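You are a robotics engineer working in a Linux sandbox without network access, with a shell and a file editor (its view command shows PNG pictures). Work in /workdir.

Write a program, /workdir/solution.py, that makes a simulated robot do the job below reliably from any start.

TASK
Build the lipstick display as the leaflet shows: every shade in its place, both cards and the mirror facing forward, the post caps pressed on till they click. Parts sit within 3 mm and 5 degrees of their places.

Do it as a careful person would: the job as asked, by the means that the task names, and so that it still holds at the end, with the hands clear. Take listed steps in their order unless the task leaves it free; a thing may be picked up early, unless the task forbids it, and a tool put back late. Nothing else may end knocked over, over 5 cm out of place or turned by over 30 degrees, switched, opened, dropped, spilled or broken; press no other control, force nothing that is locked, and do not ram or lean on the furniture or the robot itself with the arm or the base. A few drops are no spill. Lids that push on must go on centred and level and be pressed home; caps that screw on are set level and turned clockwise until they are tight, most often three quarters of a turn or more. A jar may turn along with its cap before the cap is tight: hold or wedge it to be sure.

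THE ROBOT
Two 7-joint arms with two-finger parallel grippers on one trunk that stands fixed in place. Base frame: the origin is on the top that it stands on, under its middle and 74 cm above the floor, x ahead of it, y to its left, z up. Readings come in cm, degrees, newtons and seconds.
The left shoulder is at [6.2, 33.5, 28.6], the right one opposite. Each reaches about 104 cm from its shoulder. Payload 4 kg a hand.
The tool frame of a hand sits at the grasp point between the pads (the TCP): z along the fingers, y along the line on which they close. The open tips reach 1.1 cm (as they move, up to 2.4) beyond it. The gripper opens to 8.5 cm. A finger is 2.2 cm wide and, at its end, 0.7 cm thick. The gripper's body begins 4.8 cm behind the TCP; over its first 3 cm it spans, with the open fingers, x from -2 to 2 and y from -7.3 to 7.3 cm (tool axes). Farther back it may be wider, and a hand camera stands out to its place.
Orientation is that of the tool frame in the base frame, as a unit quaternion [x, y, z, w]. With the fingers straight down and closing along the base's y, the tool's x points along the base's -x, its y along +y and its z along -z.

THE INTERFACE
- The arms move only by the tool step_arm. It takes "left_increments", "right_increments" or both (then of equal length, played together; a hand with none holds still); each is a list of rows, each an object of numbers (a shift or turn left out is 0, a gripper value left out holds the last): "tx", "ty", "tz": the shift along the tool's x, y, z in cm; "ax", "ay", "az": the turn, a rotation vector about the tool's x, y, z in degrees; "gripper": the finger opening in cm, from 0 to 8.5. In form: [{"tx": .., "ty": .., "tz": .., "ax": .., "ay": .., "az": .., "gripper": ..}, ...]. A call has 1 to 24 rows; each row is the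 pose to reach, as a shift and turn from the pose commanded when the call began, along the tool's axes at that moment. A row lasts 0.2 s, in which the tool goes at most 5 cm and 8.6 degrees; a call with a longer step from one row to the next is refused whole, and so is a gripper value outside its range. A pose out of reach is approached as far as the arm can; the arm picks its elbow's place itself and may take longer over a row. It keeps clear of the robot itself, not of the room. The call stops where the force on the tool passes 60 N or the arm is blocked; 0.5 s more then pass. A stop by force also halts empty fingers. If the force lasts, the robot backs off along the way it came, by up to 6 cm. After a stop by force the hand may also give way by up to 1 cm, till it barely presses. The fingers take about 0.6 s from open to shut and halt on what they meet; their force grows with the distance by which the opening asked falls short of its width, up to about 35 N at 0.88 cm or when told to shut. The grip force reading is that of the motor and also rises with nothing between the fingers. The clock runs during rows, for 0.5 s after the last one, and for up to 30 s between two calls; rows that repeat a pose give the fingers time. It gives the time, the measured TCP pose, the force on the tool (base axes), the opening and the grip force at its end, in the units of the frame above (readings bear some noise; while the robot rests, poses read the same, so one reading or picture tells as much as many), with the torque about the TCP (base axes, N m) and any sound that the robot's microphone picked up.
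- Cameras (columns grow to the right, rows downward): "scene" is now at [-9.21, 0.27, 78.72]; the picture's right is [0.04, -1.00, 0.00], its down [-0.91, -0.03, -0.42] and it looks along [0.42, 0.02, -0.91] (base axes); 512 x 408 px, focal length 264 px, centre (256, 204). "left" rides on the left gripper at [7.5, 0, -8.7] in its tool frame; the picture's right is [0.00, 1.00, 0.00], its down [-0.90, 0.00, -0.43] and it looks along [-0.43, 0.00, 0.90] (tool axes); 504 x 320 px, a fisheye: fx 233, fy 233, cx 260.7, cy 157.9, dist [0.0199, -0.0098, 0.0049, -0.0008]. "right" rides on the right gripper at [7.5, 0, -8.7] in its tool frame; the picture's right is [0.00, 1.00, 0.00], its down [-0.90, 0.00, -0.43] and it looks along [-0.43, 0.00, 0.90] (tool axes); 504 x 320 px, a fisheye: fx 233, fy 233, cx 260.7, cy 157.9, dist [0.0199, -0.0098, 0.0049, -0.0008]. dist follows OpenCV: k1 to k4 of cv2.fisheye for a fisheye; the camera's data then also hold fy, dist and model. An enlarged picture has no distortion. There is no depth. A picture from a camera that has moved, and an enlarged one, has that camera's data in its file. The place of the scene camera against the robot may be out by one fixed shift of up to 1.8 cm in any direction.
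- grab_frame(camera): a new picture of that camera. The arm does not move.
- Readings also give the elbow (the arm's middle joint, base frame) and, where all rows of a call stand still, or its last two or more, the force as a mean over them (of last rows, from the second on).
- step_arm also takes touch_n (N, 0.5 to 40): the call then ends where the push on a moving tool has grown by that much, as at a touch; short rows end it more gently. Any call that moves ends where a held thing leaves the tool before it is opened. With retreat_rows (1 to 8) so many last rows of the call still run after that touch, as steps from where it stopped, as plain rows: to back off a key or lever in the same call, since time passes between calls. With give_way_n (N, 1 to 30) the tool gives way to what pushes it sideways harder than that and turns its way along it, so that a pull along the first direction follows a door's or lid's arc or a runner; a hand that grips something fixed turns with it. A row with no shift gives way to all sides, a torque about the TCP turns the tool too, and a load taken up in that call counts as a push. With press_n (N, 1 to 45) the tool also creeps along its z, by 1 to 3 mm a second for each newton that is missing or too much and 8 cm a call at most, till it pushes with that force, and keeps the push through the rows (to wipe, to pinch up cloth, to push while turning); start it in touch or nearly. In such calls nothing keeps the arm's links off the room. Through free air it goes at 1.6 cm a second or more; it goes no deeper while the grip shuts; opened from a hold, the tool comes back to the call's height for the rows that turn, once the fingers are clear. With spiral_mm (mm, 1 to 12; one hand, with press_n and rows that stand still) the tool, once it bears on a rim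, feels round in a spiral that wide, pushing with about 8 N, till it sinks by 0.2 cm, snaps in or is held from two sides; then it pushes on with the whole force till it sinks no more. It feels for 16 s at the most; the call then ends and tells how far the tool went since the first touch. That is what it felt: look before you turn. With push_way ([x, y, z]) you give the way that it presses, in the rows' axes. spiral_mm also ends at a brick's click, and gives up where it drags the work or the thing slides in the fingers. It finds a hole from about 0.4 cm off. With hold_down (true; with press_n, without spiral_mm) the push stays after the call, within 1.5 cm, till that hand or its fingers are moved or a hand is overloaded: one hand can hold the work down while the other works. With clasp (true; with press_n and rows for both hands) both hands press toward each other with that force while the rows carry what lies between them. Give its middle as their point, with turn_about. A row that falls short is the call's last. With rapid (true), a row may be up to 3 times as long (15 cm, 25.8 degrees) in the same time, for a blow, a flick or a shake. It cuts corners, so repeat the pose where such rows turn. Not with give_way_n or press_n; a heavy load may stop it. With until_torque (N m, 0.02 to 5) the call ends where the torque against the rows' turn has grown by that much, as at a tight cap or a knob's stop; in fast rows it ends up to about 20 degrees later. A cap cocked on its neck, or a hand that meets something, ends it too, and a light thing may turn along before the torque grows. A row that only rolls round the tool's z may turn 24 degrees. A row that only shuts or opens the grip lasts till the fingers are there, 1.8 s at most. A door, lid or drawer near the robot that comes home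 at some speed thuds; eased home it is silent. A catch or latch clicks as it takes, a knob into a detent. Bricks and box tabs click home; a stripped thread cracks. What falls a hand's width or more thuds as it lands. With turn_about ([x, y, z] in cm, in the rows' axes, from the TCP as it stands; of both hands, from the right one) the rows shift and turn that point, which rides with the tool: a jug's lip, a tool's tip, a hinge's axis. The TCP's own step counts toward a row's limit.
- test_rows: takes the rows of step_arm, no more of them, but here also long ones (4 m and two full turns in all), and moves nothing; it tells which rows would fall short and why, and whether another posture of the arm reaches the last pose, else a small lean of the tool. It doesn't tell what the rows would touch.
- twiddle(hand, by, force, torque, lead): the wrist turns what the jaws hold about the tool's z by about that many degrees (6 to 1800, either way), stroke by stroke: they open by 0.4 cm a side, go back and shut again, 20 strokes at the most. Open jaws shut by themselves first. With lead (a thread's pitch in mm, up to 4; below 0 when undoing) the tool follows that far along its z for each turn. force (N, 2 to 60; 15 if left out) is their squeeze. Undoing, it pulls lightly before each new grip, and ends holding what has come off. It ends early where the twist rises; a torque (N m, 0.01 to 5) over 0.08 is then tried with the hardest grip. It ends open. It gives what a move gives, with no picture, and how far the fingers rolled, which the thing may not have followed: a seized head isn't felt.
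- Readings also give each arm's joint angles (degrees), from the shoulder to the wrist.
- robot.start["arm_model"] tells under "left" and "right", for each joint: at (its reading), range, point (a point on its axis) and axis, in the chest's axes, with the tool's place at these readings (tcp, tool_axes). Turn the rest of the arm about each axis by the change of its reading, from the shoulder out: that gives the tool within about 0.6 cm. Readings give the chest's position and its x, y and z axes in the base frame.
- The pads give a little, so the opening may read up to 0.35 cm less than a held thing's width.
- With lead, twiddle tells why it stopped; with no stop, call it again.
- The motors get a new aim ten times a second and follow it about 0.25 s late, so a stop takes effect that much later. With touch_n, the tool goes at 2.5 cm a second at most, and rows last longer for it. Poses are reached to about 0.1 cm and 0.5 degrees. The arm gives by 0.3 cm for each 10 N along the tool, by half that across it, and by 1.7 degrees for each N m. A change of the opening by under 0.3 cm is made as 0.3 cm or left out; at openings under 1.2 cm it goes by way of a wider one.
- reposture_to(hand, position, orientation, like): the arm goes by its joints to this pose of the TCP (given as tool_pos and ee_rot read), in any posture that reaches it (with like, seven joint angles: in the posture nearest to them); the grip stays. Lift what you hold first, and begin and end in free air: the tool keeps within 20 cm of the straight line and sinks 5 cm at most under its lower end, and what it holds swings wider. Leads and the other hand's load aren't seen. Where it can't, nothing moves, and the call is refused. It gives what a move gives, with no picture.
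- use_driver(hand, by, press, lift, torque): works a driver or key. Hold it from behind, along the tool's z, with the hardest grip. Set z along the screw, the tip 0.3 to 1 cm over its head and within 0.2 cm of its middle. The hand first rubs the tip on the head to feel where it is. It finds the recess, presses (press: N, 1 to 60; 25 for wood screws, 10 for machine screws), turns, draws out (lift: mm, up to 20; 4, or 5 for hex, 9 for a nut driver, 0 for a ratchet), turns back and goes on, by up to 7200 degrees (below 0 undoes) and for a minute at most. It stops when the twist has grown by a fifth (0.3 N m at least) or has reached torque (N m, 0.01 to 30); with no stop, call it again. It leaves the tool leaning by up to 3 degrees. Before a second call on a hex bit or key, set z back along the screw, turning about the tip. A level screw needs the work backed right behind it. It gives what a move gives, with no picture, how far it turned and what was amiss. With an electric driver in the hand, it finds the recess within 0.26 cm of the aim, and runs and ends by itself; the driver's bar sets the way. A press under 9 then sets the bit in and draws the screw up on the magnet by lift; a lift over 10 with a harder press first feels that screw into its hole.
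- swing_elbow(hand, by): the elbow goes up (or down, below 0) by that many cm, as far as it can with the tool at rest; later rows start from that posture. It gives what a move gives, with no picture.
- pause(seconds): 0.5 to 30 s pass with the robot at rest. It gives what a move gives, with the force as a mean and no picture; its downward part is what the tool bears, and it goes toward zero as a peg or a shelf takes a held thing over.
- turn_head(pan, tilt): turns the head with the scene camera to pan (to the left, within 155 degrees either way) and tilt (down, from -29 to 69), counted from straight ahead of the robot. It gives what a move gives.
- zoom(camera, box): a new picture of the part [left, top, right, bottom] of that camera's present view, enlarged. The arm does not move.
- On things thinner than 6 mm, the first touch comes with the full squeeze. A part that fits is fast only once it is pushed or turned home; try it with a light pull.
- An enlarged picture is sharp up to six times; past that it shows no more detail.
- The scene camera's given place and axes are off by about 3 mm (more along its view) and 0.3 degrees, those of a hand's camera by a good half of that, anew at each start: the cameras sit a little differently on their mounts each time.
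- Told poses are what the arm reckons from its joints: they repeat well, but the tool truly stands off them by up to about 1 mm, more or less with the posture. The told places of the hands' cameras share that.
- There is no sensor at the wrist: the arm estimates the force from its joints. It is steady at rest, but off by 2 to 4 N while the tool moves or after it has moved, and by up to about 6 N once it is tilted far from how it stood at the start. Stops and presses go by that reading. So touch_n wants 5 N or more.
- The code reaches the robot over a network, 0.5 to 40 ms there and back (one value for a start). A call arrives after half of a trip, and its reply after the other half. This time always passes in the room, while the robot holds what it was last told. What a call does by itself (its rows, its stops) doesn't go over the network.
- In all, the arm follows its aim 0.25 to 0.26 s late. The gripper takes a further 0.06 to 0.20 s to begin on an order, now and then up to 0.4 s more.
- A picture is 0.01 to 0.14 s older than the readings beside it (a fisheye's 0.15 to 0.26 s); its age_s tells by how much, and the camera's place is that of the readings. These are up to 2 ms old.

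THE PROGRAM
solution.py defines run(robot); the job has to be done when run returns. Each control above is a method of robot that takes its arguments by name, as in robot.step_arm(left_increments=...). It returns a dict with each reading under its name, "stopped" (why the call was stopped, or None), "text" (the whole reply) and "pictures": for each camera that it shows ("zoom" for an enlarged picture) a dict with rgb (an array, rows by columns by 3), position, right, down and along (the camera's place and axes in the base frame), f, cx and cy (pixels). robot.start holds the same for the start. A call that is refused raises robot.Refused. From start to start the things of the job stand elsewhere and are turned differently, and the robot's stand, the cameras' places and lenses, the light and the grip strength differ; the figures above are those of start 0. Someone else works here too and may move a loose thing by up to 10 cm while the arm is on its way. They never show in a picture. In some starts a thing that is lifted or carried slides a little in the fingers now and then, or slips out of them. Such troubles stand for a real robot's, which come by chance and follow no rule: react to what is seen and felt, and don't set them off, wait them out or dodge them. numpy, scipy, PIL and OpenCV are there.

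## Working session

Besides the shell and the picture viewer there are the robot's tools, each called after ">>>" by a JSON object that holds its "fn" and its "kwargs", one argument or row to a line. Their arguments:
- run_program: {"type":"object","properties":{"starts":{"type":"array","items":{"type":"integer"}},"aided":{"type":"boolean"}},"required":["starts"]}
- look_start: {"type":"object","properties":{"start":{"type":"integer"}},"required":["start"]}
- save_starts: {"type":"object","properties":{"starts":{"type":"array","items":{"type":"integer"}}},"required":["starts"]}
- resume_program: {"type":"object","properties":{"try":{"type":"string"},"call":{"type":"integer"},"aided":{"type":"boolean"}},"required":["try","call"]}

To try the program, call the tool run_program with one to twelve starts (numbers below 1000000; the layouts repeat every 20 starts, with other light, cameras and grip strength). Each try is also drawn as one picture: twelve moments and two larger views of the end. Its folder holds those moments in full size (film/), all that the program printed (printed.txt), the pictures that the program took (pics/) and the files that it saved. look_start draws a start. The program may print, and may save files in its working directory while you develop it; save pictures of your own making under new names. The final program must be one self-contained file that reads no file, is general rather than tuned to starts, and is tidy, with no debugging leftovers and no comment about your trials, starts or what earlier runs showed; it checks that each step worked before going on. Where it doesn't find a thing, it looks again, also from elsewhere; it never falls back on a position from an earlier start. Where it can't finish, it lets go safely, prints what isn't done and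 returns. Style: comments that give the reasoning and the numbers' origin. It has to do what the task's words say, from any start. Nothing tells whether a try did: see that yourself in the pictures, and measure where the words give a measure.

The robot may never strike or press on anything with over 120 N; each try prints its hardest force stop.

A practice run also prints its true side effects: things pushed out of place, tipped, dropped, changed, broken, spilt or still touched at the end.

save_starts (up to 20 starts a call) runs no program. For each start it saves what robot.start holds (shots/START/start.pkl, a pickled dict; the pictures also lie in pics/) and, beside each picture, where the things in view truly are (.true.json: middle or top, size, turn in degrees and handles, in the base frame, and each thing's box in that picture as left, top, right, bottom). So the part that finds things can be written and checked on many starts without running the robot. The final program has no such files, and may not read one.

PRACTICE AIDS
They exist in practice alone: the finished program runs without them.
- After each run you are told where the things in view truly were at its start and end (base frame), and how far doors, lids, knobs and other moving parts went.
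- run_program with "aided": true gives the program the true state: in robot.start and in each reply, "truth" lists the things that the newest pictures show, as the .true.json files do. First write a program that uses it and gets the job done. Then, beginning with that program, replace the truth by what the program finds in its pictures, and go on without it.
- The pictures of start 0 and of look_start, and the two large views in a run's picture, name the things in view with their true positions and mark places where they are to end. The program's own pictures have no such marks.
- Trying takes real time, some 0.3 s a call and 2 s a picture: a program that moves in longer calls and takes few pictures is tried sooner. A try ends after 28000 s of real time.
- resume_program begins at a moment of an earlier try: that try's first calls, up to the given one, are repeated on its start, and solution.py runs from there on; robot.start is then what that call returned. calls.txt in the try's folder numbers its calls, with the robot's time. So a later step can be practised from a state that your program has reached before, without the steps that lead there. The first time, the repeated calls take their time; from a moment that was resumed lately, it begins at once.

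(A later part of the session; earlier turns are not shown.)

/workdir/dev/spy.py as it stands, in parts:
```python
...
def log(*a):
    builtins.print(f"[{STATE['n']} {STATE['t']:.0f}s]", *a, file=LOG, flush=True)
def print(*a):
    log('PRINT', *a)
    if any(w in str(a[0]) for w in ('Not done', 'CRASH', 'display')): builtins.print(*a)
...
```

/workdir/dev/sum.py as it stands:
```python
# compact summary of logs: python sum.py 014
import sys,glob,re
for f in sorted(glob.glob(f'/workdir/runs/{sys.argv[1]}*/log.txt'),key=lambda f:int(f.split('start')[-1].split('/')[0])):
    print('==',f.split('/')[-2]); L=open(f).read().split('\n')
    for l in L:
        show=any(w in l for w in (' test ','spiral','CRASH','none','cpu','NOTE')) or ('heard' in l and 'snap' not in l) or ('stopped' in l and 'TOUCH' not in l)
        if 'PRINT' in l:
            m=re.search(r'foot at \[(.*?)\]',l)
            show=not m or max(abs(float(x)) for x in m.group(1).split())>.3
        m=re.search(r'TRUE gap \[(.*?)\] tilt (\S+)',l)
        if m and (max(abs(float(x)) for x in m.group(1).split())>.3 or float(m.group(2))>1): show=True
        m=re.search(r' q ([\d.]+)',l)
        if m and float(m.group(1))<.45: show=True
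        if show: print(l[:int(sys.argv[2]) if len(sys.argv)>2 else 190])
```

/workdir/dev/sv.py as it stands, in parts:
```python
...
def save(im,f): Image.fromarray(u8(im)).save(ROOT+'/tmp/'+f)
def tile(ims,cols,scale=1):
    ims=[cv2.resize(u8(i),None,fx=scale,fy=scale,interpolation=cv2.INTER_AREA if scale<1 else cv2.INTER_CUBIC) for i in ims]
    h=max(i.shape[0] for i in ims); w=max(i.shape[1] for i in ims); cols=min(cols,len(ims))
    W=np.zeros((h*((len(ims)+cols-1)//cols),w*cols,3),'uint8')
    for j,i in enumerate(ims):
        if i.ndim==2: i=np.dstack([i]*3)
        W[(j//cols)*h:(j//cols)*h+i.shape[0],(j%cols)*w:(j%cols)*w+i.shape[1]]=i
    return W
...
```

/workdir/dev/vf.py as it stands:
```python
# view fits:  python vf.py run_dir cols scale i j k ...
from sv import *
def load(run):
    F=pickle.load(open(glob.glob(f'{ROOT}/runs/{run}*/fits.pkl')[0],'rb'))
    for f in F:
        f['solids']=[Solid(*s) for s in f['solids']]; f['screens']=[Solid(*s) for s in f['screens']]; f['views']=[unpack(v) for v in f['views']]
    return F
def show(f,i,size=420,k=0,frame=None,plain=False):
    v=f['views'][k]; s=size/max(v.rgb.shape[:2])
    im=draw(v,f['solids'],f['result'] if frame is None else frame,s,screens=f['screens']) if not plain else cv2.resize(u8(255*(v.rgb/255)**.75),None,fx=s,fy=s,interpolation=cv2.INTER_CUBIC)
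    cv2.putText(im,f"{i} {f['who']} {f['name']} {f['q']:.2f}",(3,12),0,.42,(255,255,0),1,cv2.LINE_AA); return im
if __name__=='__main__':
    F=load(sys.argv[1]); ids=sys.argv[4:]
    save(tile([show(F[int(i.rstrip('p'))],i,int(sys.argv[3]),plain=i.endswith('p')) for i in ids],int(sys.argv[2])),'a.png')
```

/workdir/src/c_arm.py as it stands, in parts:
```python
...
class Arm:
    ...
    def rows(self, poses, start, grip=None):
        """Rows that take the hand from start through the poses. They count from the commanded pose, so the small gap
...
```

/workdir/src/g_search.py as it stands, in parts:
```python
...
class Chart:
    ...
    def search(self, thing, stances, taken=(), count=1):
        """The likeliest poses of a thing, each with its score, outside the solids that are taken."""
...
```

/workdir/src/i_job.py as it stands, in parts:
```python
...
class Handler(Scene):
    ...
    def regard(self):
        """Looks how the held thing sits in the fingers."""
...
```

>>> {"fn": "run_program", "kwargs": {
  "starts": [0,2,5,6],
  "aided": true
}}

```text
start 0: the program ran to its end; ended at 378 s after 333 calls; force stops 0; side effects: lb post1 is still touched; picture: runs/015_start0/film.png
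truly, at the start (base frame, cm): grooved post middle [42.0, 40.0, 8.9], turned -90.0 degrees; grooved post middle [42.0, 34.0, 8.9], turned -90.0 degrees; header card middle [46.3, 31.5, 4.0], turned -90.0 degrees; shade strip middle [37.7, 31.5, 2.4], turned -90.0 degrees; round mirror middle [42.0, 24.5, 6.6], turned -90.0 degrees; gloss riser middle [26.3, 33.0, 2.2], turned -62.0 degrees; wand pot middle [20.1, 47.5, 3.4], turned -1.0 degrees; red tester lipstick middle [8.1, -17.9, 3.6], turned -90.0 degrees; orange tester lipstick middle [23.0, -48.4, 3.6], turned -11.0 degrees; pink tester lipstick middle [7.7, -13.1, 3.6], turned 119.0 degrees; purple tester lipstick middle [27.7, -35.3, 3.6], turned 53.0 degrees; beige tester lipstick middle [20.1, -11.9, 3.6], turned -122.0 degrees; brown tester lipstick middle [22.9, -41.2, 3.6], turned -136.0 degrees; pink tester gloss middle [36.9, -38.8, 3.9], turned -94.0 degrees; orange tester gloss middle [41.7, -37.3, 3.9], turned -79.0 degrees; red tester gloss middle [36.6, -23.8, 3.9], turned -63.0 degrees
truly, at the end (base frame, cm): grooved post middle [39.2, 10.8, 9.2], turned -89.0 degrees; grooved post middle [39.7, -12.5, 12.8], turned 91.0 degrees; header card middle [46.3, 31.5, 4.0], turned -90.0 degrees; shade strip middle [37.7, 31.5, 2.4], turned -90.0 degrees; round mirror middle [42.0, 24.5, 6.6], turned -90.0 degrees; gloss riser middle [26.3, 33.0, 2.2], turned -62.0 degrees; wand pot middle [20.1, 47.5, 3.4], turned -1.0 degrees; red tester lipstick middle [8.1, -17.9, 3.6], turned -90.0 degrees; orange tester lipstick middle [23.0, -48.4, 3.6], turned -11.0 degrees; pink tester lipstick middle [7.7, -13.1, 3.6], turned 119.0 degrees; purple tester lipstick middle [27.7, -35.3, 3.6], turned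 53.0 degrees; beige tester lipstick middle [20.1, -11.9, 3.6], turned -122.0 degrees; brown tester lipstick middle [22.9, -41.2, 3.6], turned -136.0 degrees; pink tester gloss middle [36.9, -38.8, 3.9], turned -94.0 degrees; orange tester gloss middle [41.7, -37.3, 3.9], turned -79.0 degrees; red tester gloss middle [36.6, -23.8, 3.9], turned -63.0 degrees
Not done: the post does not go in

start 2: the program ran to its end; ended at 404 s after 331 calls; force stops 0; side effects: lb post1 is still touched; picture: runs/015_start2/film.png
truly, at the start (base frame, cm): grooved post middle [37.0, 35.0, 8.9], turned -90.0 degrees; grooved post middle [37.0, 29.0, 8.9], turned -90.0 degrees; header card middle [41.3, 26.5, 4.0], turned -90.0 degrees; shade strip middle [32.7, 26.5, 2.4], turned -90.0 degrees; round mirror middle [37.0, 19.5, 6.6], turned -90.0 degrees; gloss riser middle [25.9, 20.4, 2.2], turned -90.0 degrees; wand pot middle [14.2, -13.3, 3.4], turned -45.0 degrees; red tester lipstick middle [3.7, -12.1, 3.6], turned -13.0 degrees; orange tester lipstick middle [42.9, -2.8, 3.6], turned -5.0 degrees; pink tester lipstick middle [39.8, -60.1, 3.6], turned -128.0 degrees; purple tester lipstick middle [25.1, -30.9, 3.6], turned -168.0 degrees; beige tester lipstick middle [30.8, -51.2, 3.6], turned -6.0 degrees; brown tester lipstick middle [16.1, -31.9, 3.6], turned 88.0 degrees; pink tester gloss middle [26.3, -46.6, 3.9], turned -85.0 degrees; orange tester gloss middle [39.6, -38.5, 3.9], turned -110.0 degrees; red tester gloss middle [32.1, -30.1, 3.9], turned -79.0 degrees
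truly, at the end (base frame, cm): grooved post middle [34.2, 5.5, 9.2], turned -90.0 degrees; grooved post middle [34.0, -17.9, 13.2], turned 90.0 degrees; header card middle [41.3, 26.5, 4.0], turned -90.0 degrees; shade strip middle [32.7, 26.5, 2.4], turned -90.0 degrees; round mirror middle [37.0, 19.5, 6.6], turned -90.0 degrees; gloss riser middle [25.9, 20.4, 2.2], turned -90.0 degrees; wand pot middle [14.2, -13.3, 3.4], turned -45.0 degrees; red tester lipstick middle [3.7, -12.1, 3.6], turned -13.0 degrees; orange tester lipstick middle [42.9, -2.8, 3.6], turned -5.0 degrees; pink tester lipstick middle [39.8, -60.1, 3.6], turned -128.0 degrees; purple tester lipstick middle [25.1, -30.9, 3.6], turned -168.0 degrees; beige tester lipstick middle [30.8, -51.2, 3.6], turned -6.0 degrees; brown tester lipstick middle [16.1, -31.9, 3.6], turned 88.0 degrees; pink tester gloss middle [26.3, -46.6, 3.9], turned -85.0 degrees; orange tester gloss middle [39.6, -38.5, 3.9], turned -110.0 degrees; red tester gloss middle [32.1, -30.1, 3.9], turned -79.0 degrees
Not done: the post does not go in

start 5: the program ran to its end; ended at 1028 s after 909 calls; force stops 0; side effects: none; picture: runs/015_start5/film.png
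truly, at the start (base frame, cm): grooved post middle [42.0, 60.0, 8.9], turned -90.0 degrees; grooved post middle [42.0, 54.0, 8.9], turned -90.0 degrees; header card middle [46.3, 51.5, 4.0], turned -90.0 degrees; shade strip middle [37.7, 51.5, 2.4], turned -90.0 degrees; round mirror middle [42.0, 44.5, 6.6], turned -90.0 degrees; gloss riser middle [18.3, 67.0, 2.2], turned 136.0 degrees; wand pot middle [27.2, 44.0, 3.4], turned 89.0 degrees; red tester lipstick middle [46.7, 26.9, 3.6], turned 51.0 degrees; orange tester lipstick middle [19.3, 24.0, 3.6], turned -165.0 degrees; pink tester lipstick middle [21.8, -14.1, 3.6], turned 5.0 degrees; purple tester lipstick middle [21.1, -0.1, 3.6], turned 21.0 degrees; beige tester lipstick middle [19.2, -29.3, 3.6], turned 44.0 degrees; brown tester lipstick middle [15.9, 19.0, 3.6], turned 107.0 degrees; pink tester gloss middle [46.2, -4.5, 3.9], turned -71.0 degrees; orange tester gloss middle [28.8, -23.8, 3.9], turned -58.0 degrees; red tester gloss middle [36.4, -8.4, 3.9], turned -107.0 degrees
truly, at the end (base frame, cm): grooved post middle [39.2, 30.5, 9.2], turned -90.0 degrees; grooved post middle [39.2, 7.5, 9.2], turned 90.0 degrees; header card middle [39.2, 19.0, 13.1], turned -90.0 degrees; shade strip middle [25.8, 19.0, 2.7], turned -90.0 degrees; round mirror middle [33.0, 6.2, 6.9], turned -90.0 degrees; gloss riser middle [34.1, 19.0, 3.0], turned -90.0 degrees; wand pot middle [33.0, 31.8, 4.2], turned 179.0 degrees; red tester lipstick middle [28.8, 27.9, 4.4], turned 36.0 degrees; orange tester lipstick middle [28.8, 24.3, 4.4], turned 106.0 degrees; pink tester lipstick middle [28.7, 20.7, 4.4], turned -40.0 degrees; purple tester lipstick middle [28.8, 17.1, 4.4], turned -39.0 degrees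; beige tester lipstick middle [28.8, 13.5, 4.4], turned 60.0 degrees; brown tester lipstick middle [28.8, 10.1, 4.4], turned 152.0 degrees; pink tester gloss middle [34.1, 25.1, 7.3], turned -90.0 degrees; orange tester gloss middle [34.1, 21.1, 7.3], turned -89.0 degrees; red tester gloss middle [34.0, 17.0, 7.3], turned -90.0 degrees
The display is built.

start 6: the program ran to its end; ended at 1003 s after 874 calls; force stops 0; side effects: none; picture: runs/015_start6/film.png
truly, at the start (base frame, cm): grooved post middle [37.0, 40.0, 8.9], turned -90.0 degrees; grooved post middle [37.0, 34.0, 8.9], turned -90.0 degrees; header card middle [41.3, 31.5, 4.0], turned -90.0 degrees; shade strip middle [32.7, 31.5, 2.4], turned -90.0 degrees; round mirror middle [37.0, 24.5, 6.6], turned -90.0 degrees; gloss riser middle [16.9, 49.0, 2.2], turned -5.0 degrees; wand pot middle [10.1, 6.7, 3.4], turned 119.0 degrees; red tester lipstick middle [40.4, -7.8, 3.6], turned 140.0 degrees; orange tester lipstick middle [14.8, -4.2, 3.6], turned 10.0 degrees; pink tester lipstick middle [16.5, -32.5, 3.6], turned 102.0 degrees; purple tester lipstick middle [30.2, -44.8, 3.6], turned -60.0 degrees; beige tester lipstick middle [22.5, -44.8, 3.6], turned -169.0 degrees; brown tester lipstick middle [14.8, -15.1, 3.6], turned 57.0 degrees; pink tester gloss middle [27.3, -32.3, 3.9], turned -75.0 degrees; orange tester gloss middle [39.6, -36.8, 3.9], turned -104.0 degrees; red tester gloss middle [32.8, -26.1, 3.9], turned -122.0 degrees
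truly, at the end (base frame, cm): grooved post middle [34.2, 10.5, 9.2], turned -90.0 degrees; grooved post middle [34.2, -12.5, 9.2], turned 90.0 degrees; header card middle [34.2, -1.1, 13.1], turned -90.0 degrees; shade strip middle [20.7, -0.9, 2.7], turned -90.0 degrees; round mirror middle [28.0, -13.8, 6.9], turned -90.0 degrees; gloss riser middle [29.1, -1.0, 3.0], turned -90.0 degrees; wand pot middle [28.0, 11.9, 4.2], turned -30.0 degrees; red tester lipstick middle [23.8, 7.9, 4.4], turned 110.0 degrees; orange tester lipstick middle [23.9, 4.4, 4.4], turned -5.0 degrees; pink tester lipstick middle [16.5, -32.5, 3.6], turned 102.0 degrees; purple tester lipstick middle [30.2, -44.8, 3.6], turned -60.0 degrees; beige tester lipstick middle [22.5, -44.8, 3.6], turned -169.0 degrees; brown tester lipstick middle [14.8, -15.1, 3.6], turned 57.0 degrees; pink tester gloss middle [29.1, 5.0, 7.3], turned -90.0 degrees; orange tester gloss middle [29.1, 0.9, 7.3], turned -91.0 degrees; red tester gloss middle [29.1, -3.0, 7.3], turned -90.0 degrees
Not done: the left arm finds no free way
```

```bash
cd /workdir; python3 dev/sum.py 015
```

```text
== 015_start0
[301 316s]  fit#26 regard post d [-0.28 -0.01  0.41] [-0.   0.6  0. ] q 0.72 TRUE gap [0.02 0.24 0.37] tilt 0 yaw -90.0
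[309 327s]  fit#29 regard post d [-0.02 -0.    0.  ] [0. 0. 0.] q 0.59 TRUE gap [ 0.07  0.06 -0.42] tilt 1 yaw 90.0
[315 351s]  step l 4 {'press_n': 8, 'spiral_mm': 4} pos [ 38.96 -12.28  17.03] F [ 1.2 -6.6  9.2] w 1.99 35.1 | the left tool went since the first touch: [-0.15, 0.23, -0.02] 
[315 351s] PRINT post foot at [ 0.05 -0.03  1.04]
[318 354s]  fit#31 regard post d [ 0.13 -0.09 -0.59] [-0.    0.04 -0.  ] q 0.54 TRUE gap [ 0.19 -0.04 -1.59] tilt 3 yaw 92.0
[318 354s]  fit#32 regard post d [-0.07 -0.1   0.  ] [0. 0. 0.] q 0.46 TRUE gap [ 0.18 -0.1  -0.99] tilt 3 yaw 92.0
[319 354s]  fit#33 sight post d [-0.23  0.21  0.  ] [0. 0. 0.] q 0.42 
[323 362s]  step l 4 {'press_n': 8, 'spiral_mm': 4} pos [ 39.36 -12.38  17.05] F [1.2 2.4 1.2] w 1.99 34.7 | the left tool went since the first touch: [0.13, 0.15, -0.7] / stopped in row 4 (
[323 362s] PRINT post foot at [ 0.41 -0.14  1.04]
[326 364s]  fit#34 regard post d [-0.27  0.05 -0.56] [-0.  1.  0.] q 0.51 TRUE gap [ 0.15  0.02 -1.56] tilt 1 yaw 91.0
[326 364s]  fit#35 regard post d [0.16 0.04 0.  ] [0. 0. 0.] q 0.49 TRUE gap [ 0.14  0.01 -1.  ] tilt 1 yaw 91.0
[331 376s]  step l 4 {'press_n': 8, 'spiral_mm': 4} pos [ 39.65 -12.68  18.31] F [ 0.5  3.1 -0.4] w 1.99 35.2 | the left tool went since the first touch: [0.43, -0.03, -1.73] / stopped in ro
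[331 376s] PRINT post foot at [0.53 0.06 2.29]
[333 378s] PRINT Not done: the post does not go in
[333 378s] cpu 32 MB 564
== 015_start2
[266 280s]  fit#18 regard post d [-0.24 -0.04  0.32] [ 0.    0.86 -0.  ] q 0.63 TRUE gap [-0.21 -0.14  0.31] tilt 0 yaw -90.0
[299 320s]  fit#26 regard post d [-0.14 -0.    0.25] [-0.   -0.88  0.  ] q 0.67 TRUE gap [-0.1   0.37  0.23] tilt 0 yaw -90.0
[312 353s]  step l 4 {'press_n': 8, 'spiral_mm': 4} pos [ 34.25 -17.68  19.09] F [0.5 0.6 7.6] w 2.01 34.9 | the left tool went since the first touch: [-0.02, -0.1, -0.04] 
[312 353s] PRINT post foot at [ 0.06 -0.09  2.99]
[315 355s]  fit#31 regard post d [-0.29 -0.    0.21] [ 0.    2.26 -0.  ] q 0.74 TRUE gap [-0.15 -0.12  0.2 ] tilt 2 yaw 90.0
[315 355s]  fit#32 regard post d [0.04 0.   0.  ] [0. 0. 0.] q 0.68 TRUE gap [-0.15 -0.15 -0.  ] tilt 2 yaw 90.0
[321 377s]  step l 4 {'press_n': 8, 'spiral_mm': 4} pos [ 34.07 -17.54  19.07] F [ 0.7 -0.8  7.3] w 2.01 34.9 | the left tool went since the first touch: [-0.12, -0.02, -0.03] 
[321 377s] PRINT post foot at [ 0.04 -0.17  2.96]
[324 379s]  fit#34 regard post d [-0.31  0.01  0.23] [0.  3.6 0. ] q 0.75 TRUE gap [-0.14 -0.08  0.25] tilt 3 yaw 90.0
[324 379s]  fit#35 regard post d [ 0.07 -0.    0.  ] [0. 0. 0.] q 0.61 TRUE gap [-0.16 -0.28  0.04] tilt 3 yaw 90.0
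[329 402s]  step l 4 {'press_n': 8, 'spiral_mm': 4} pos [ 34.21 -17.65  19.02] F [2.  1.9 8.7] w 2.01 35.0 | the left tool went since the first touch: [0.05, -0.04, -0.03] 
[329 402s] PRINT post foot at [ 0.16 -0.01  2.94]
[331 404s] PRINT Not done: the post does not go in
[331 404s] cpu 31 MB 592
== 015_start5
[223 224s]  fit#12 spot wand pot d [-0.71 -0.75  0.  ] [0. 0. 0.] q 0.58 TRUE gap [0.11 0.35 0.  ] tilt 0 yaw 89.0
[223 224s]  fit#13 spot wand pot d [ 0.83 -0.61  0.  ] [0. 0. 0.] q 0.46 TRUE gap [0.17 1.41 0.  ] tilt 0 yaw 89.0
[223 224s]  fit#14 spot wand pot d [0. 0. 0.] [0. 0. 0.] q 0.0 TRUE gap [-44.   66.6   0. ] tilt 0 yaw 89.0
[247 266s]  fit#22 regard post d [-0.24 -0.02  0.35] [0.   0.61 0.  ] q 0.75 TRUE gap [-0.11  0.27  0.37] tilt 0 yaw -91.0
[313 341s]  fit#38 regard header card d [ 0.48  0.   -0.11] [-0.   -1.65 -0.  ] q 0.95 TRUE gap [-0.13 -0.38 -0.25] tilt 0 yaw -90.0
[314 341s]  fit#40 sight header card d [0. 0. 0.] [0. 0. 0.] q 0.0 
[441 496s]  fit#65 regard gloss riser d [-0.01 -0.01  0.01] [ 0.   -0.04 -0.  ] q 0.86 TRUE gap [-0.06  0.07  0.06] tilt 9 yaw -90.0
[441 496s]  fit#66 regard gloss riser d [ 0.01 -0.01  0.  ] [0. 0. 0.] q 0.85 TRUE gap [-0.06  0.07  0.05] tilt 9 yaw -90.0
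[472 530s]  fit#73 regard pink gloss d [-0.21 -0.03  0.28] [ 0.    0.44 -0.  ] q 0.7 TRUE gap [ 0.12 -0.    0.33] tilt 1 yaw -90.0
[614 694s]  fit#104 regard shade strip d [-0.04  0.01  0.59] [ 0.   -0.27 -0.  ] q 0.96 TRUE gap [-0.11 -0.    0.57] tilt 0 yaw -90.0
[808 900s]  fit#151 take purple lipstick d [-0.14  0.19  0.  ] [0. 0. 0.] q 0.58 TRUE gap [ 0.08 -0.33  0.05] tilt 0 yaw 21.0
[812 902s]  fit#152 regard purple lipstick d [-0.03  0.02  0.19] [ 0.   1.5 -0. ] q 0.71 TRUE gap [ 0.07 -0.35  0.24] tilt 0 yaw 21.0
[812 902s]  fit#153 regard purple lipstick d [0.   0.01 0.  ] [0. 0. 0.] q 0.56 TRUE gap [ 0.07 -0.35  0.06] tilt 0 yaw 21.0
[909 1028s] PRINT The display is built.
[909 1028s] cpu 46 MB 603
== 015_start6
[269 280s]  fit#18 regard post d [-0.51 -0.02  0.47] [0.  1.8 0. ] q 0.65 TRUE gap [-0.01 -0.11  0.49] tilt 0 yaw -92.0
[302 318s]  fit#26 regard post d [-0.14  0.03  0.25] [-0.   -1.03  0.  ] q 0.71 TRUE gap [0.02 0.44 0.23] tilt 0 yaw -90.0
[310 329s]  fit#28 regard post d [-0.38 -0.    0.47] [-0.    1.02 -0.  ] q 0.81 TRUE gap [ 0.11 -0.23  0.49] tilt 1 yaw 90.0
[344 366s]  fit#38 sight header card d [0. 0. 0.] [0. 0. 0.] q 0.0 
[445 490s] PLAN gloss riser [16.98 48.87  0.  ] yaw 84.7 tilt 0.0 none
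[525 584s]  fit#71 regard gloss riser d [ 0.01 -0.02 -0.02] [ 0.   -0.03 -0.  ] q 0.85 TRUE gap [0.03 0.04 0.04] tilt 8 yaw -90.0
[525 584s]  fit#72 regard gloss riser d [-0.01 -0.02  0.  ] [0. 0. 0.] q 0.84 TRUE gap [0.03 0.05 0.06] tilt 8 yaw -90.0
[548 607s]  fit#77 regard pink gloss d [-0.08 -0.01  0.14] [ 0.   -1.25 -0.  ] q 0.74 TRUE gap [0.33 0.11 0.11] tilt 0 yaw -74.0
[557 619s]  fit#81 sight pink gloss d [0. 0. 0.] [0. 0. 0.] q 0.0 
[589 656s]  fit#87 regard orange gloss d [-0.23 -0.02  0.3 ] [-0.   0.6 -0. ] q 0.75 TRUE gap [0.31 0.01 0.33] tilt 1 yaw -90.0
[614 680s]  fit#93 regard red gloss d [-0.3   0.01  0.3 ] [-0.   0.5  0. ] q 0.73 TRUE gap [ 0.27 -0.14  0.32] tilt 1 yaw -119.0
[622 691s]  fit#95 regard red gloss d [-0.24 -0.04  0.3 ] [ 0.    0.81 -0.  ] q 0.73 TRUE gap [0.32 0.04 0.3 ] tilt 0 yaw -89.0
[699 774s]  fit#112 regard shade strip d [ 0.1   0.   -0.08] [0.   1.57 0.  ] q 0.91 TRUE gap [ 0.15 -0.4   0.1 ] tilt 0 yaw -90.0
[699 774s]  fit#113 regard shade strip d [-0.1 -0.   0. ] [0. 0. 0.] q 0.86 TRUE gap [ 0.15 -0.32  0.06] tilt 0 yaw -90.0
[705 788s]  step l 4 {'press_n': 8, 'spiral_mm': 4} pos [20.55  3.47  5.48] F [-0.5 -0.4 -1.8] w 0.28 39.2 | the left tool went since the first touch: [-0.09, 0.3, -0.56] / stopped in row 4 
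[705 788s] PRINT shade strip foot at [-0.07  0.79 -0.51]
[849 967s]  fit#142 regard orange lipstick d [-0.19 -0.09  0.35] [ 0.    0.37 -0.  ] q 0.8 TRUE gap [0.05 0.12 0.38] tilt 0 yaw 10.0
[874 1003s] PRINT Not done: the left arm finds no free way
[874 1003s] cpu 50 MB 568
```

```bash
cd /workdir && for n in 0 2; do grep -A21 "PLAN post" runs/015_start$n/log.txt | tail -22 | head -15 | cut -c1-170; echo; done; sed -n '/fit#17/,/fit#23/p' runs/015_start0/log.txt | cut -c1-170; cd dev; python3 - <<'E'
from vf import *
A=load('015_start0'); B=load('015_start2')
save(tile([show(A[i],i,360) for i in (24,25,27,29)]+[show(B[i],i,360) for i in (24,25,27,29)],4),'a.png')
E
```

```text
[285 300s] PLAN post [41.99 33.99  0.5 ] yaw -0.3 tilt 0.0 -> left pick yaw -90 put yaw 90 lean 0 cost 2.1
[293 309s]  fit#24 take post d [0.03 0.   0.  ] [ 0.    0.   -0.09] q 0.72 TRUE gap [-0.02  0.    0.  ] tilt 0 yaw -90.0
[295 312s]  step l 11 {'touch_n': 8} pos [42.09 33.9  15.82] F [-0.3  2.6  0.6] w 4.03 0.1 |  
[297 313s]  fit#25 take post d [ 0.02 -0.02  0.  ] [ 0.   0.  -0.1] q 0.66 TRUE gap [-0.03  0.03  0.  ] tilt 0 yaw -90.0
[299 315s]  step l 1 {} pos [42.   33.9  15.73] F [-0.2  2.3  1.4] w 1.99 34.6 |  
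[301 316s]  fit#26 regard post d [-0.28 -0.01  0.41] [-0.   0.6  0. ] q 0.72 TRUE gap [0.02 0.24 0.37] tilt 0 yaw -90.0
[301 316s]  fit#27 regard post d [-0.01 -0.03  0.  ] [0. 0. 0.] q 0.64 TRUE gap [ 0.04  0.02 -0.03] tilt 0 yaw -90.0
[309 327s]  fit#28 regard post d [ 0.02 -0.    0.34] [-0.   -0.32  0.  ] q 0.82 TRUE gap [ 0.07  0.02 -0.08] tilt 1 yaw 90.0
[309 327s]  fit#29 regard post d [-0.02 -0.    0.  ] [0. 0. 0.] q 0.59 TRUE gap [ 0.07  0.06 -0.42] tilt 1 yaw 90.0
[310 327s]  fit#30 sight post d [-0.01 -0.02  0.  ] [0. 0. 0.] q 0.67 
[313 331s]  step l 9 {'touch_n': 6} pos [ 39.11 -12.61  18.59] F [-0.2  0.6  3.2] w 1.99 34.9 |  
[314 334s]  step l 16 {'touch_n': 6} pos [ 39.12 -12.51  17.05] F [2.2 1.7 2. ] w 1.99 35.2 | stopped in row 12 (left hand): TOUCH 
[315 351s]  step l 4 {'press_n': 8, 'spiral_mm': 4} pos [ 38.96 -12.28  17.03] F [ 1.2 -6.6  9.2] w 1.99 35.1 | the left tool went since the first touch: [-0.15, 0.23, -0
[315 351s] PRINT post foot at [ 0.05 -0.03  1.04]
[318 354s]  fit#31 regard post d [ 0.13 -0.09 -0.59] [-0.    0.04 -0.  ] q 0.54 TRUE gap [ 0.19 -0.04 -1.59] tilt 3 yaw 92.0

[283 303s] PLAN post [37.11 28.97  0.5 ] yaw -0.0 tilt 0.0 -> left pick yaw -90 put yaw 90 lean 0 cost 2.0
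[291 312s]  fit#24 take post d [ 0.02 -0.07  0.  ] [ 0.    0.   -0.94] q 0.58 TRUE gap [-0.13  0.09  0.  ] tilt 0 yaw -90.0
[293 316s]  step l 11 {'touch_n': 8} pos [36.97 28.93 15.77] F [-0.1 -0.2  0.5] w 4.03 0.0 |  
[295 317s]  fit#25 take post d [-0.02 -0.    0.  ] [ 0.    0.   -0.01] q 0.61 TRUE gap [-0.11  0.09  0.  ] tilt 0 yaw -90.0
[297 319s]  step l 1 {} pos [37.   28.94 15.8 ] F [-0.2 -0.7  1.1] w 2.05 34.9 |  
[299 320s]  fit#26 regard post d [-0.14 -0.    0.25] [-0.   -0.88  0.  ] q 0.67 TRUE gap [-0.1   0.37  0.23] tilt 0 yaw -90.0
[299 320s]  fit#27 regard post d [-0.   -0.01  0.  ] [0. 0. 0.] q 0.57 TRUE gap [-0.09  0.12 -0.01] tilt 0 yaw -90.0
[307 332s]  fit#28 regard post d [-0.16 -0.01  0.23] [-0.    0.52  0.  ] q 0.73 TRUE gap [-0.24 -0.11  0.23] tilt 0 yaw 90.0
[307 332s]  fit#29 regard post d [-0.03 -0.    0.  ] [0. 0. 0.] q 0.69 TRUE gap [-0.23  0.02 -0.01] tilt 0 yaw 90.0
[308 332s]  fit#30 sight post d [ 0.04 -0.01  0.  ] [0. 0. 0.] q 0.61 
[311 336s]  step l 8 {'touch_n': 6} pos [ 34.25 -17.59  19.12] F [-0.1 -0.2  2.3] w 2.01 34.9 | stopped in row 8 (left hand): TOUCH 
[312 353s]  step l 4 {'press_n': 8, 'spiral_mm': 4} pos [ 34.25 -17.68  19.09] F [0.5 0.6 7.6] w 2.01 34.9 | the left tool went since the first touch: [-0.02, -0.1, -0.04
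[312 353s] PRINT post foot at [ 0.06 -0.09  2.99]
[315 355s]  fit#31 regard post d [-0.29 -0.    0.21] [ 0.    2.26 -0.  ] q 0.74 TRUE gap [-0.15 -0.12  0.2 ] tilt 2 yaw 90.0
[315 355s]  fit#32 regard post d [0.04 0.   0.  ] [0. 0. 0.] q 0.68 TRUE gap [-0.15 -0.15 -0.  ] tilt 2 yaw 90.0

[264 276s]  fit#17 take post d [0.   0.05 0.  ] [ 0.    0.   -0.08] q 0.73 TRUE gap [0.01 0.01 0.  ] tilt 0 yaw -90.0
[266 278s]  step l 1 {} pos [42.09 39.88 15.83] F [-0.6  2.   1.1] w 1.99 34.5 |  
[268 279s]  fit#18 regard post d [-0.07 -0.04  0.15] [ 0.   -0.93 -0.  ] q 0.68 TRUE gap [-0.03 -0.16  0.11] tilt 0 yaw -90.0
[268 279s]  fit#19 regard post d [ 0.   -0.03  0.  ] [0. 0. 0.] q 0.58 TRUE gap [-0.02  0.02 -0.04] tilt 0 yaw -90.0
[276 288s]  fit#20 regard post d [-0.04 -0.01  0.16] [ 0.    0.02 -0.  ] q 0.82 TRUE gap [0.1  0.02 0.12] tilt 0 yaw -90.0
[276 288s]  fit#21 regard post d [ 0.   -0.01  0.  ] [0. 0. 0.] q 0.76 TRUE gap [ 0.1   0.05 -0.04] tilt 0 yaw -90.0
[277 288s]  fit#22 sight post d [ 0.04 -0.03  0.  ] [0. 0. 0.] q 0.72 
[280 292s]  step l 8 {'touch_n': 6} pos [39.21 10.33 18.72] F [-0.8  1.3  1.3] w 1.99 34.9 |  
[281 296s]  step l 17 {'touch_n': 6} pos [39.22 10.33 16.23] F [-0.5  1.5  1. ] w 1.99 34.5 | stopped in row 16 (left hand): TOUCH 
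[281 296s] PRINT post foot at [0.03 0.03 0.15]
[285 300s]  fit#23 let_go post d [ 0.01 -0.02  0.  ] [0.   0.   0.67] q 0.78 TRUE gap [0.07 0.07 0.  ] tilt 0 yaw -90.0
```

View /workdir/tmp/a.png

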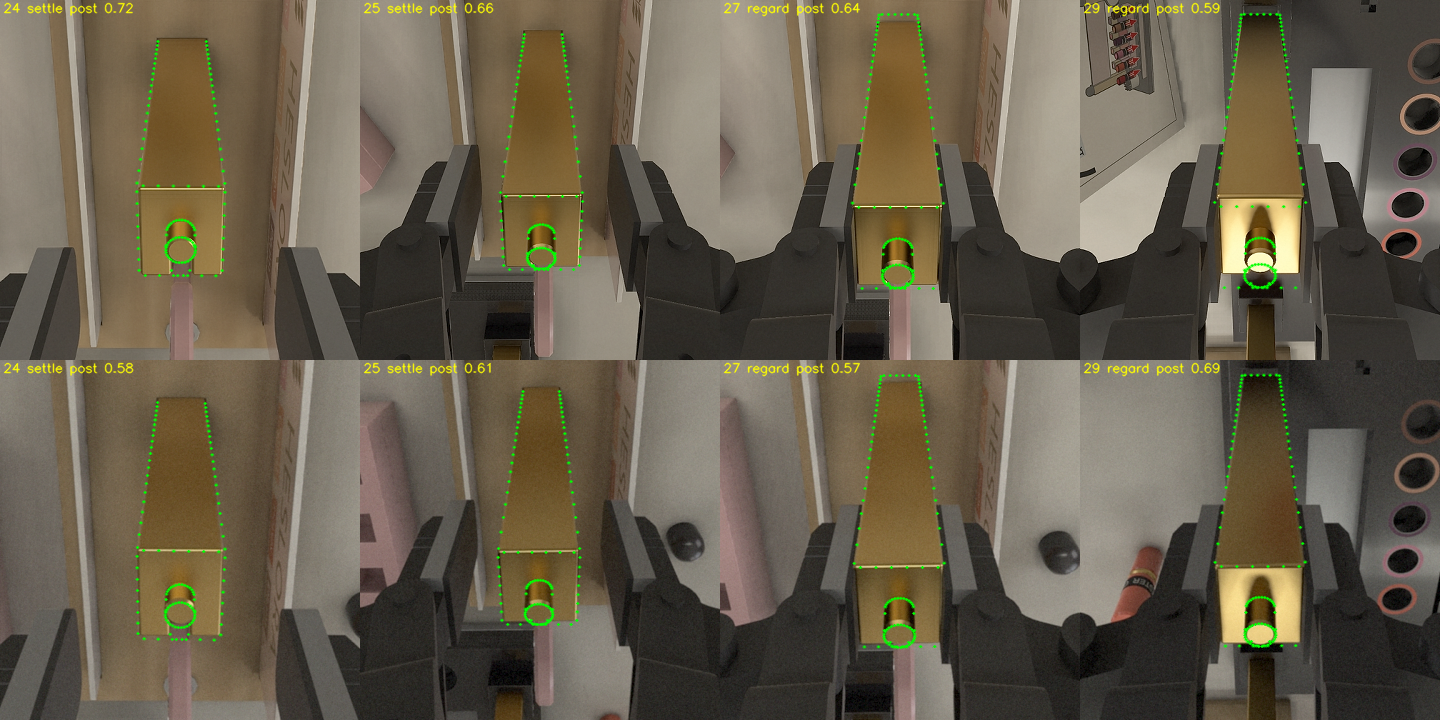

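```bash
cd /workdir && cat > dev/gaps.py <<'E'
import sys,glob,re,numpy as np
np.set_printoptions(precision=2,suppress=True,sign=' ',floatmode='fixed')
vec=lambda s:np.array([float(x) for x in s.split()])
for f in sorted(glob.glob(f'/workdir/runs/{sys.argv[1]}*/log.txt')):
    print('==',f.split('/')[-2]); rows=[]
    for l in open(f):
        if 'PLAN' in l and 'none' not in l: rows.append([re.search(r'PLAN (.*?) \[',l).group(1),re.search(r'-> (.*) cost',l).group(1).replace(' yaw','')]); k=0
        m=re.search(r'fit#(\d+) regard.* d \[(.*?)\] \[(.*?)\] q (\S+) TRUE gap \[(.*?)\] tilt (\S+)',l)
        if m:
            k+=1
            if k%2==0 and k<5: rows[-1].append(f"#{m.group(1)} d{vec(m.group(2))[:2]} q{m.group(4)} gap{vec(m.group(5))} t{m.group(6)}")
        m=re.search(r'foot at \[(.*?)\]',l)
        if m: rows[-1].append(f"z{vec(m.group(1))[2]}")
    for r in rows:
        if len(r)>3: print(f'{r[0][:12]:12}',r[1].replace('pick ','').replace('put ','').replace('lean ',''),*r[2:])
E
python3 dev/gaps.py 015_start[56]; tail -5 runs/015_start6/log.txt | cut -c1-150
```

```text
== 015_start5
post         left -90 -90 0 #21 d[-0.01  0.04] q0.67 gap[-0.16  0.11  0.01] t0 #23 d[-0.00  0.00] q0.74 gap[-0.14  0.10  0.02] t0 z-0.0
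post         left -90 90 0 #29 d[-0.00 -0.02] q0.61 gap[-0.13  0.09 -0.00] t0 #31 d[-0.01 -0.01] q0.76 gap[-0.05 -0.01 -0.04] t0 z-0.0
header card  left -90 -90 0 #37 d[-0.01  0.05] q0.89 gap[-0.14  0.04  0.04] t0 #39 d[ 0.03  0.00] q0.92 gap[-0.12  0.04 -0.02] t0 z-0.02
gloss riser  left -44 90 0 #64 d[-0.04 -0.01] q0.8 gap[-0.09  0.06  0.01] t0 #66 d[ 0.01 -0.01] q0.85 gap[-0.06  0.07  0.05] t9
pink gloss   left -163 -180 0 #72 d[ 0.01  0.04] q0.64 gap[-0.01  0.09 -0.02] t1 #74 d[ 0.01 -0.01] q0.63 gap[-0.04  0.02  0.05] t1 z-0.02
orange gloss right -152 -180 0 #80 d[ 0.02  0.02] q0.69 gap[-0.07 -0.03 -0.01] t0 #82 d[ 0.01  0.02] q0.68 gap[-0.16  0.07 -0.02] t0 z0.05
red gloss    left 163 -180 0 #88 d[ 0.05 -0.00] q0.67 gap[-0.02  0.07 -0.01] t0 #90 d[ 0.01 -0.00] q0.71 gap[-0.02  0.02 -0.00] t0 z0.05
shade strip  left -90 -90 10 #105 d[-0.00  0.01] q0.95 gap[-0.12  0.03  0.00] t0 #107 d[-0.00 -0.01] q0.98 gap[-0.04  0.03 -0.05] t0 z-0.0
mirror       left -90 -90 20 #113 d[-0.02 -0.00] q0.83 gap[-0.08 -0.01 -0.03] t0 #115 d[-0.02  0.00] q0.91 gap[-0.13 -0.08 -0.03] t0 z0.03
wand pot     left -150 -60 10 #121 d[ 0.00  0.01] q0.66 gap[-0.09  0.07  0.01] t0 #123 d[ 0.05  0.00] q0.66 gap[-0.09  0.08 -0.06] t0 z0.02
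red lipstick left 165 150 0 #129 d[-0.03  0.02] q0.7 gap[-0.06  0.04  0.07] t0 #131 d[ 0.01  0.00] q0.68 gap[-0.05  0.03  0.10] t0 z-0.0
orange lipst left 150 60 20 #137 d[ 0.01  0.01] q0.66 gap[-0.03  0.03  0.06] t0 #139 d[ 0.09 -0.01] q0.68 gap[-0.20 -0.10  0.02] t0 z-0.01
pink lipstic left 105 60 10 #145 d[-0.14  0.01] q0.73 gap[-0.04  0.07  0.07] t0 #147 d[ 0.13  0.00] q0.68 gap[-0.12 -0.05  0.05] t0 z-0.02
purple lipst left 120 60 20 #153 d[ 0.00  0.01] q0.56 gap[ 0.07 -0.35  0.06] t0 #155 d[-0.22  0.01] q0.62 gap[-0.18 -0.10  0.09] t0 z-0.02
beige lipsti left 105 120 10 #161 d[-0.01 -0.01] q0.73 gap[-0.07  0.06  0.07] t1 #163 d[ 0.05  0.00] q0.7 gap[-0.04  0.08  0.10] t1 z-0.05
brown lipsti right -105 -60 0 #169 d[-0.03  0.05] q0.64 gap[-0.08  0.03  0.02] t0 #171 d[ 0.07  0.00] q0.68 gap[-0.15  0.06  0.06] t1 z0.01
== 015_start6
post         left 90 90 0 #19 d[-0.00 -0.05] q0.56 gap[-0.04  0.18  0.02] t0 #21 d[ 0.10  0.03] q0.71 gap[ 0.12  0.10  0.03] t0 z-0.0
post         left -90 90 0 #27 d[-0.01  0.04] q0.62 gap[ 0.01  0.16 -0.02] t0 #29 d[ 0.00 -0.01] q0.71 gap[ 0.11  0.02  0.03] t1 z-0.06
header card  left -90 -90 0 #35 d[-0.01  0.01] q0.93 gap[ 0.07  0.12  0.02] t0 #37 d[ 0.01  0.01] q0.93 gap[ 0.03  0.05  0.07] t0 z-0.06
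gloss riser  left 175 90 20 #62 d[-0.00  0.02] q0.7 gap[ 0.03  0.11  0.01] t0 #64 d[ 0.00 -0.00] q0.72 gap[ 0.10  0.11  0.09] t0 z-0.04
gloss riser  right -90 -90 0 #70 d[-0.02  0.07] q0.82 gap[-0.03  0.03 -0.00] t0 #72 d[-0.01 -0.02] q0.84 gap[ 0.03  0.05  0.06] t8
pink gloss   right -165 -180 10 #78 d[-0.01  0.01] q0.67 gap[ 0.13  0.08 -0.01] t0 #80 d[ 0.03 -0.01] q0.52 gap[ 0.14  0.09 -0.03] t0 z0.03
orange gloss right 171 -180 0 #86 d[-0.02  0.04] q0.68 gap[ 0.15  0.00 -0.00] t0 #88 d[ 0.01  0.01] q0.67 gap[ 0.14  0.04  0.02] t1 z-0.02
red gloss    right 155 -180 0 #94 d[ 0.07  0.05] q0.7 gap[ 0.11 -0.01  0.02] t1 #96 d[ 0.00 -0.00] q0.72 gap[ 0.14  0.07 -0.00] t0 z-0.04
shade strip  left -90 -90 0 #111 d[-0.24 -0.01] q0.83 gap[ 0.09 -0.11 -0.01] t0 #113 d[-0.10 -0.00] q0.86 gap[ 0.15 -0.32  0.06] t0 z-0.51
mirror       right -90 -90 20 #119 d[-0.02 -0.01] q0.82 gap[ 0.02  0.04  0.02] t0 #121 d[-0.00 -0.00] q0.9 gap[ 0.07 -0.04 -0.01] t0 z0.03
wand pot     left 90 -60 0 #127 d[ 0.01 -0.11] q0.69 gap[ 0.04 -0.10  0.01] t0 #129 d[ 0.00 -0.00] q0.63 gap[ 0.08  0.17 -0.05] t0 z0.0
red lipstick left 150 120 10 #135 d[ 0.06  0.02] q0.64 gap[ 0.21  0.05  0.11] t0 #137 d[ 0.00 -0.01] q0.68 gap[ 0.17 -0.07  0.08] t0 z-0.02
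orange lipst right -105 -120 10 #143 d[-0.02 -0.09] q0.73 gap[ 0.02 -0.00  0.00] t0 #145 d[ 0.02 -0.00] q0.67 gap[ 0.08  0.10  0.08] t1 z0.03
[866 986s] PLAN pink lipstick [ 16.47 -32.62   0.  ] yaw -0.0 tilt 0.0 -> left pick yaw -135 put yaw 60 lean 20 cost 4.1
[866 986s] PLAN pink lipstick [ 16.47 -32.62   0.  ] yaw -0.0 tilt 0.0 -> left pick yaw -165 put yaw 60 lean 30 cost 4.7
[866 986s] PLAN pink lipstick [ 16.47 -32.62   0.  ] yaw -0.0 tilt 0.0 -> left pick yaw -150 put yaw 60 lean 30 cost 4.7
[874 1003s] PRINT Not done: the left arm finds no free way
[874 1003s] cpu 50 MB 568
```

```bash
cd /workdir/dev && python3 - <<'E'
from vf import *
A=load('015_start5'); B=load('015_start6')
save(tile([show(A[i],i,480) for i in (151,155,145,147,72,74)]+[show(B[i],i,480) for i in (127,111)],4),'a.png')
E
```

```text
(no output)
```

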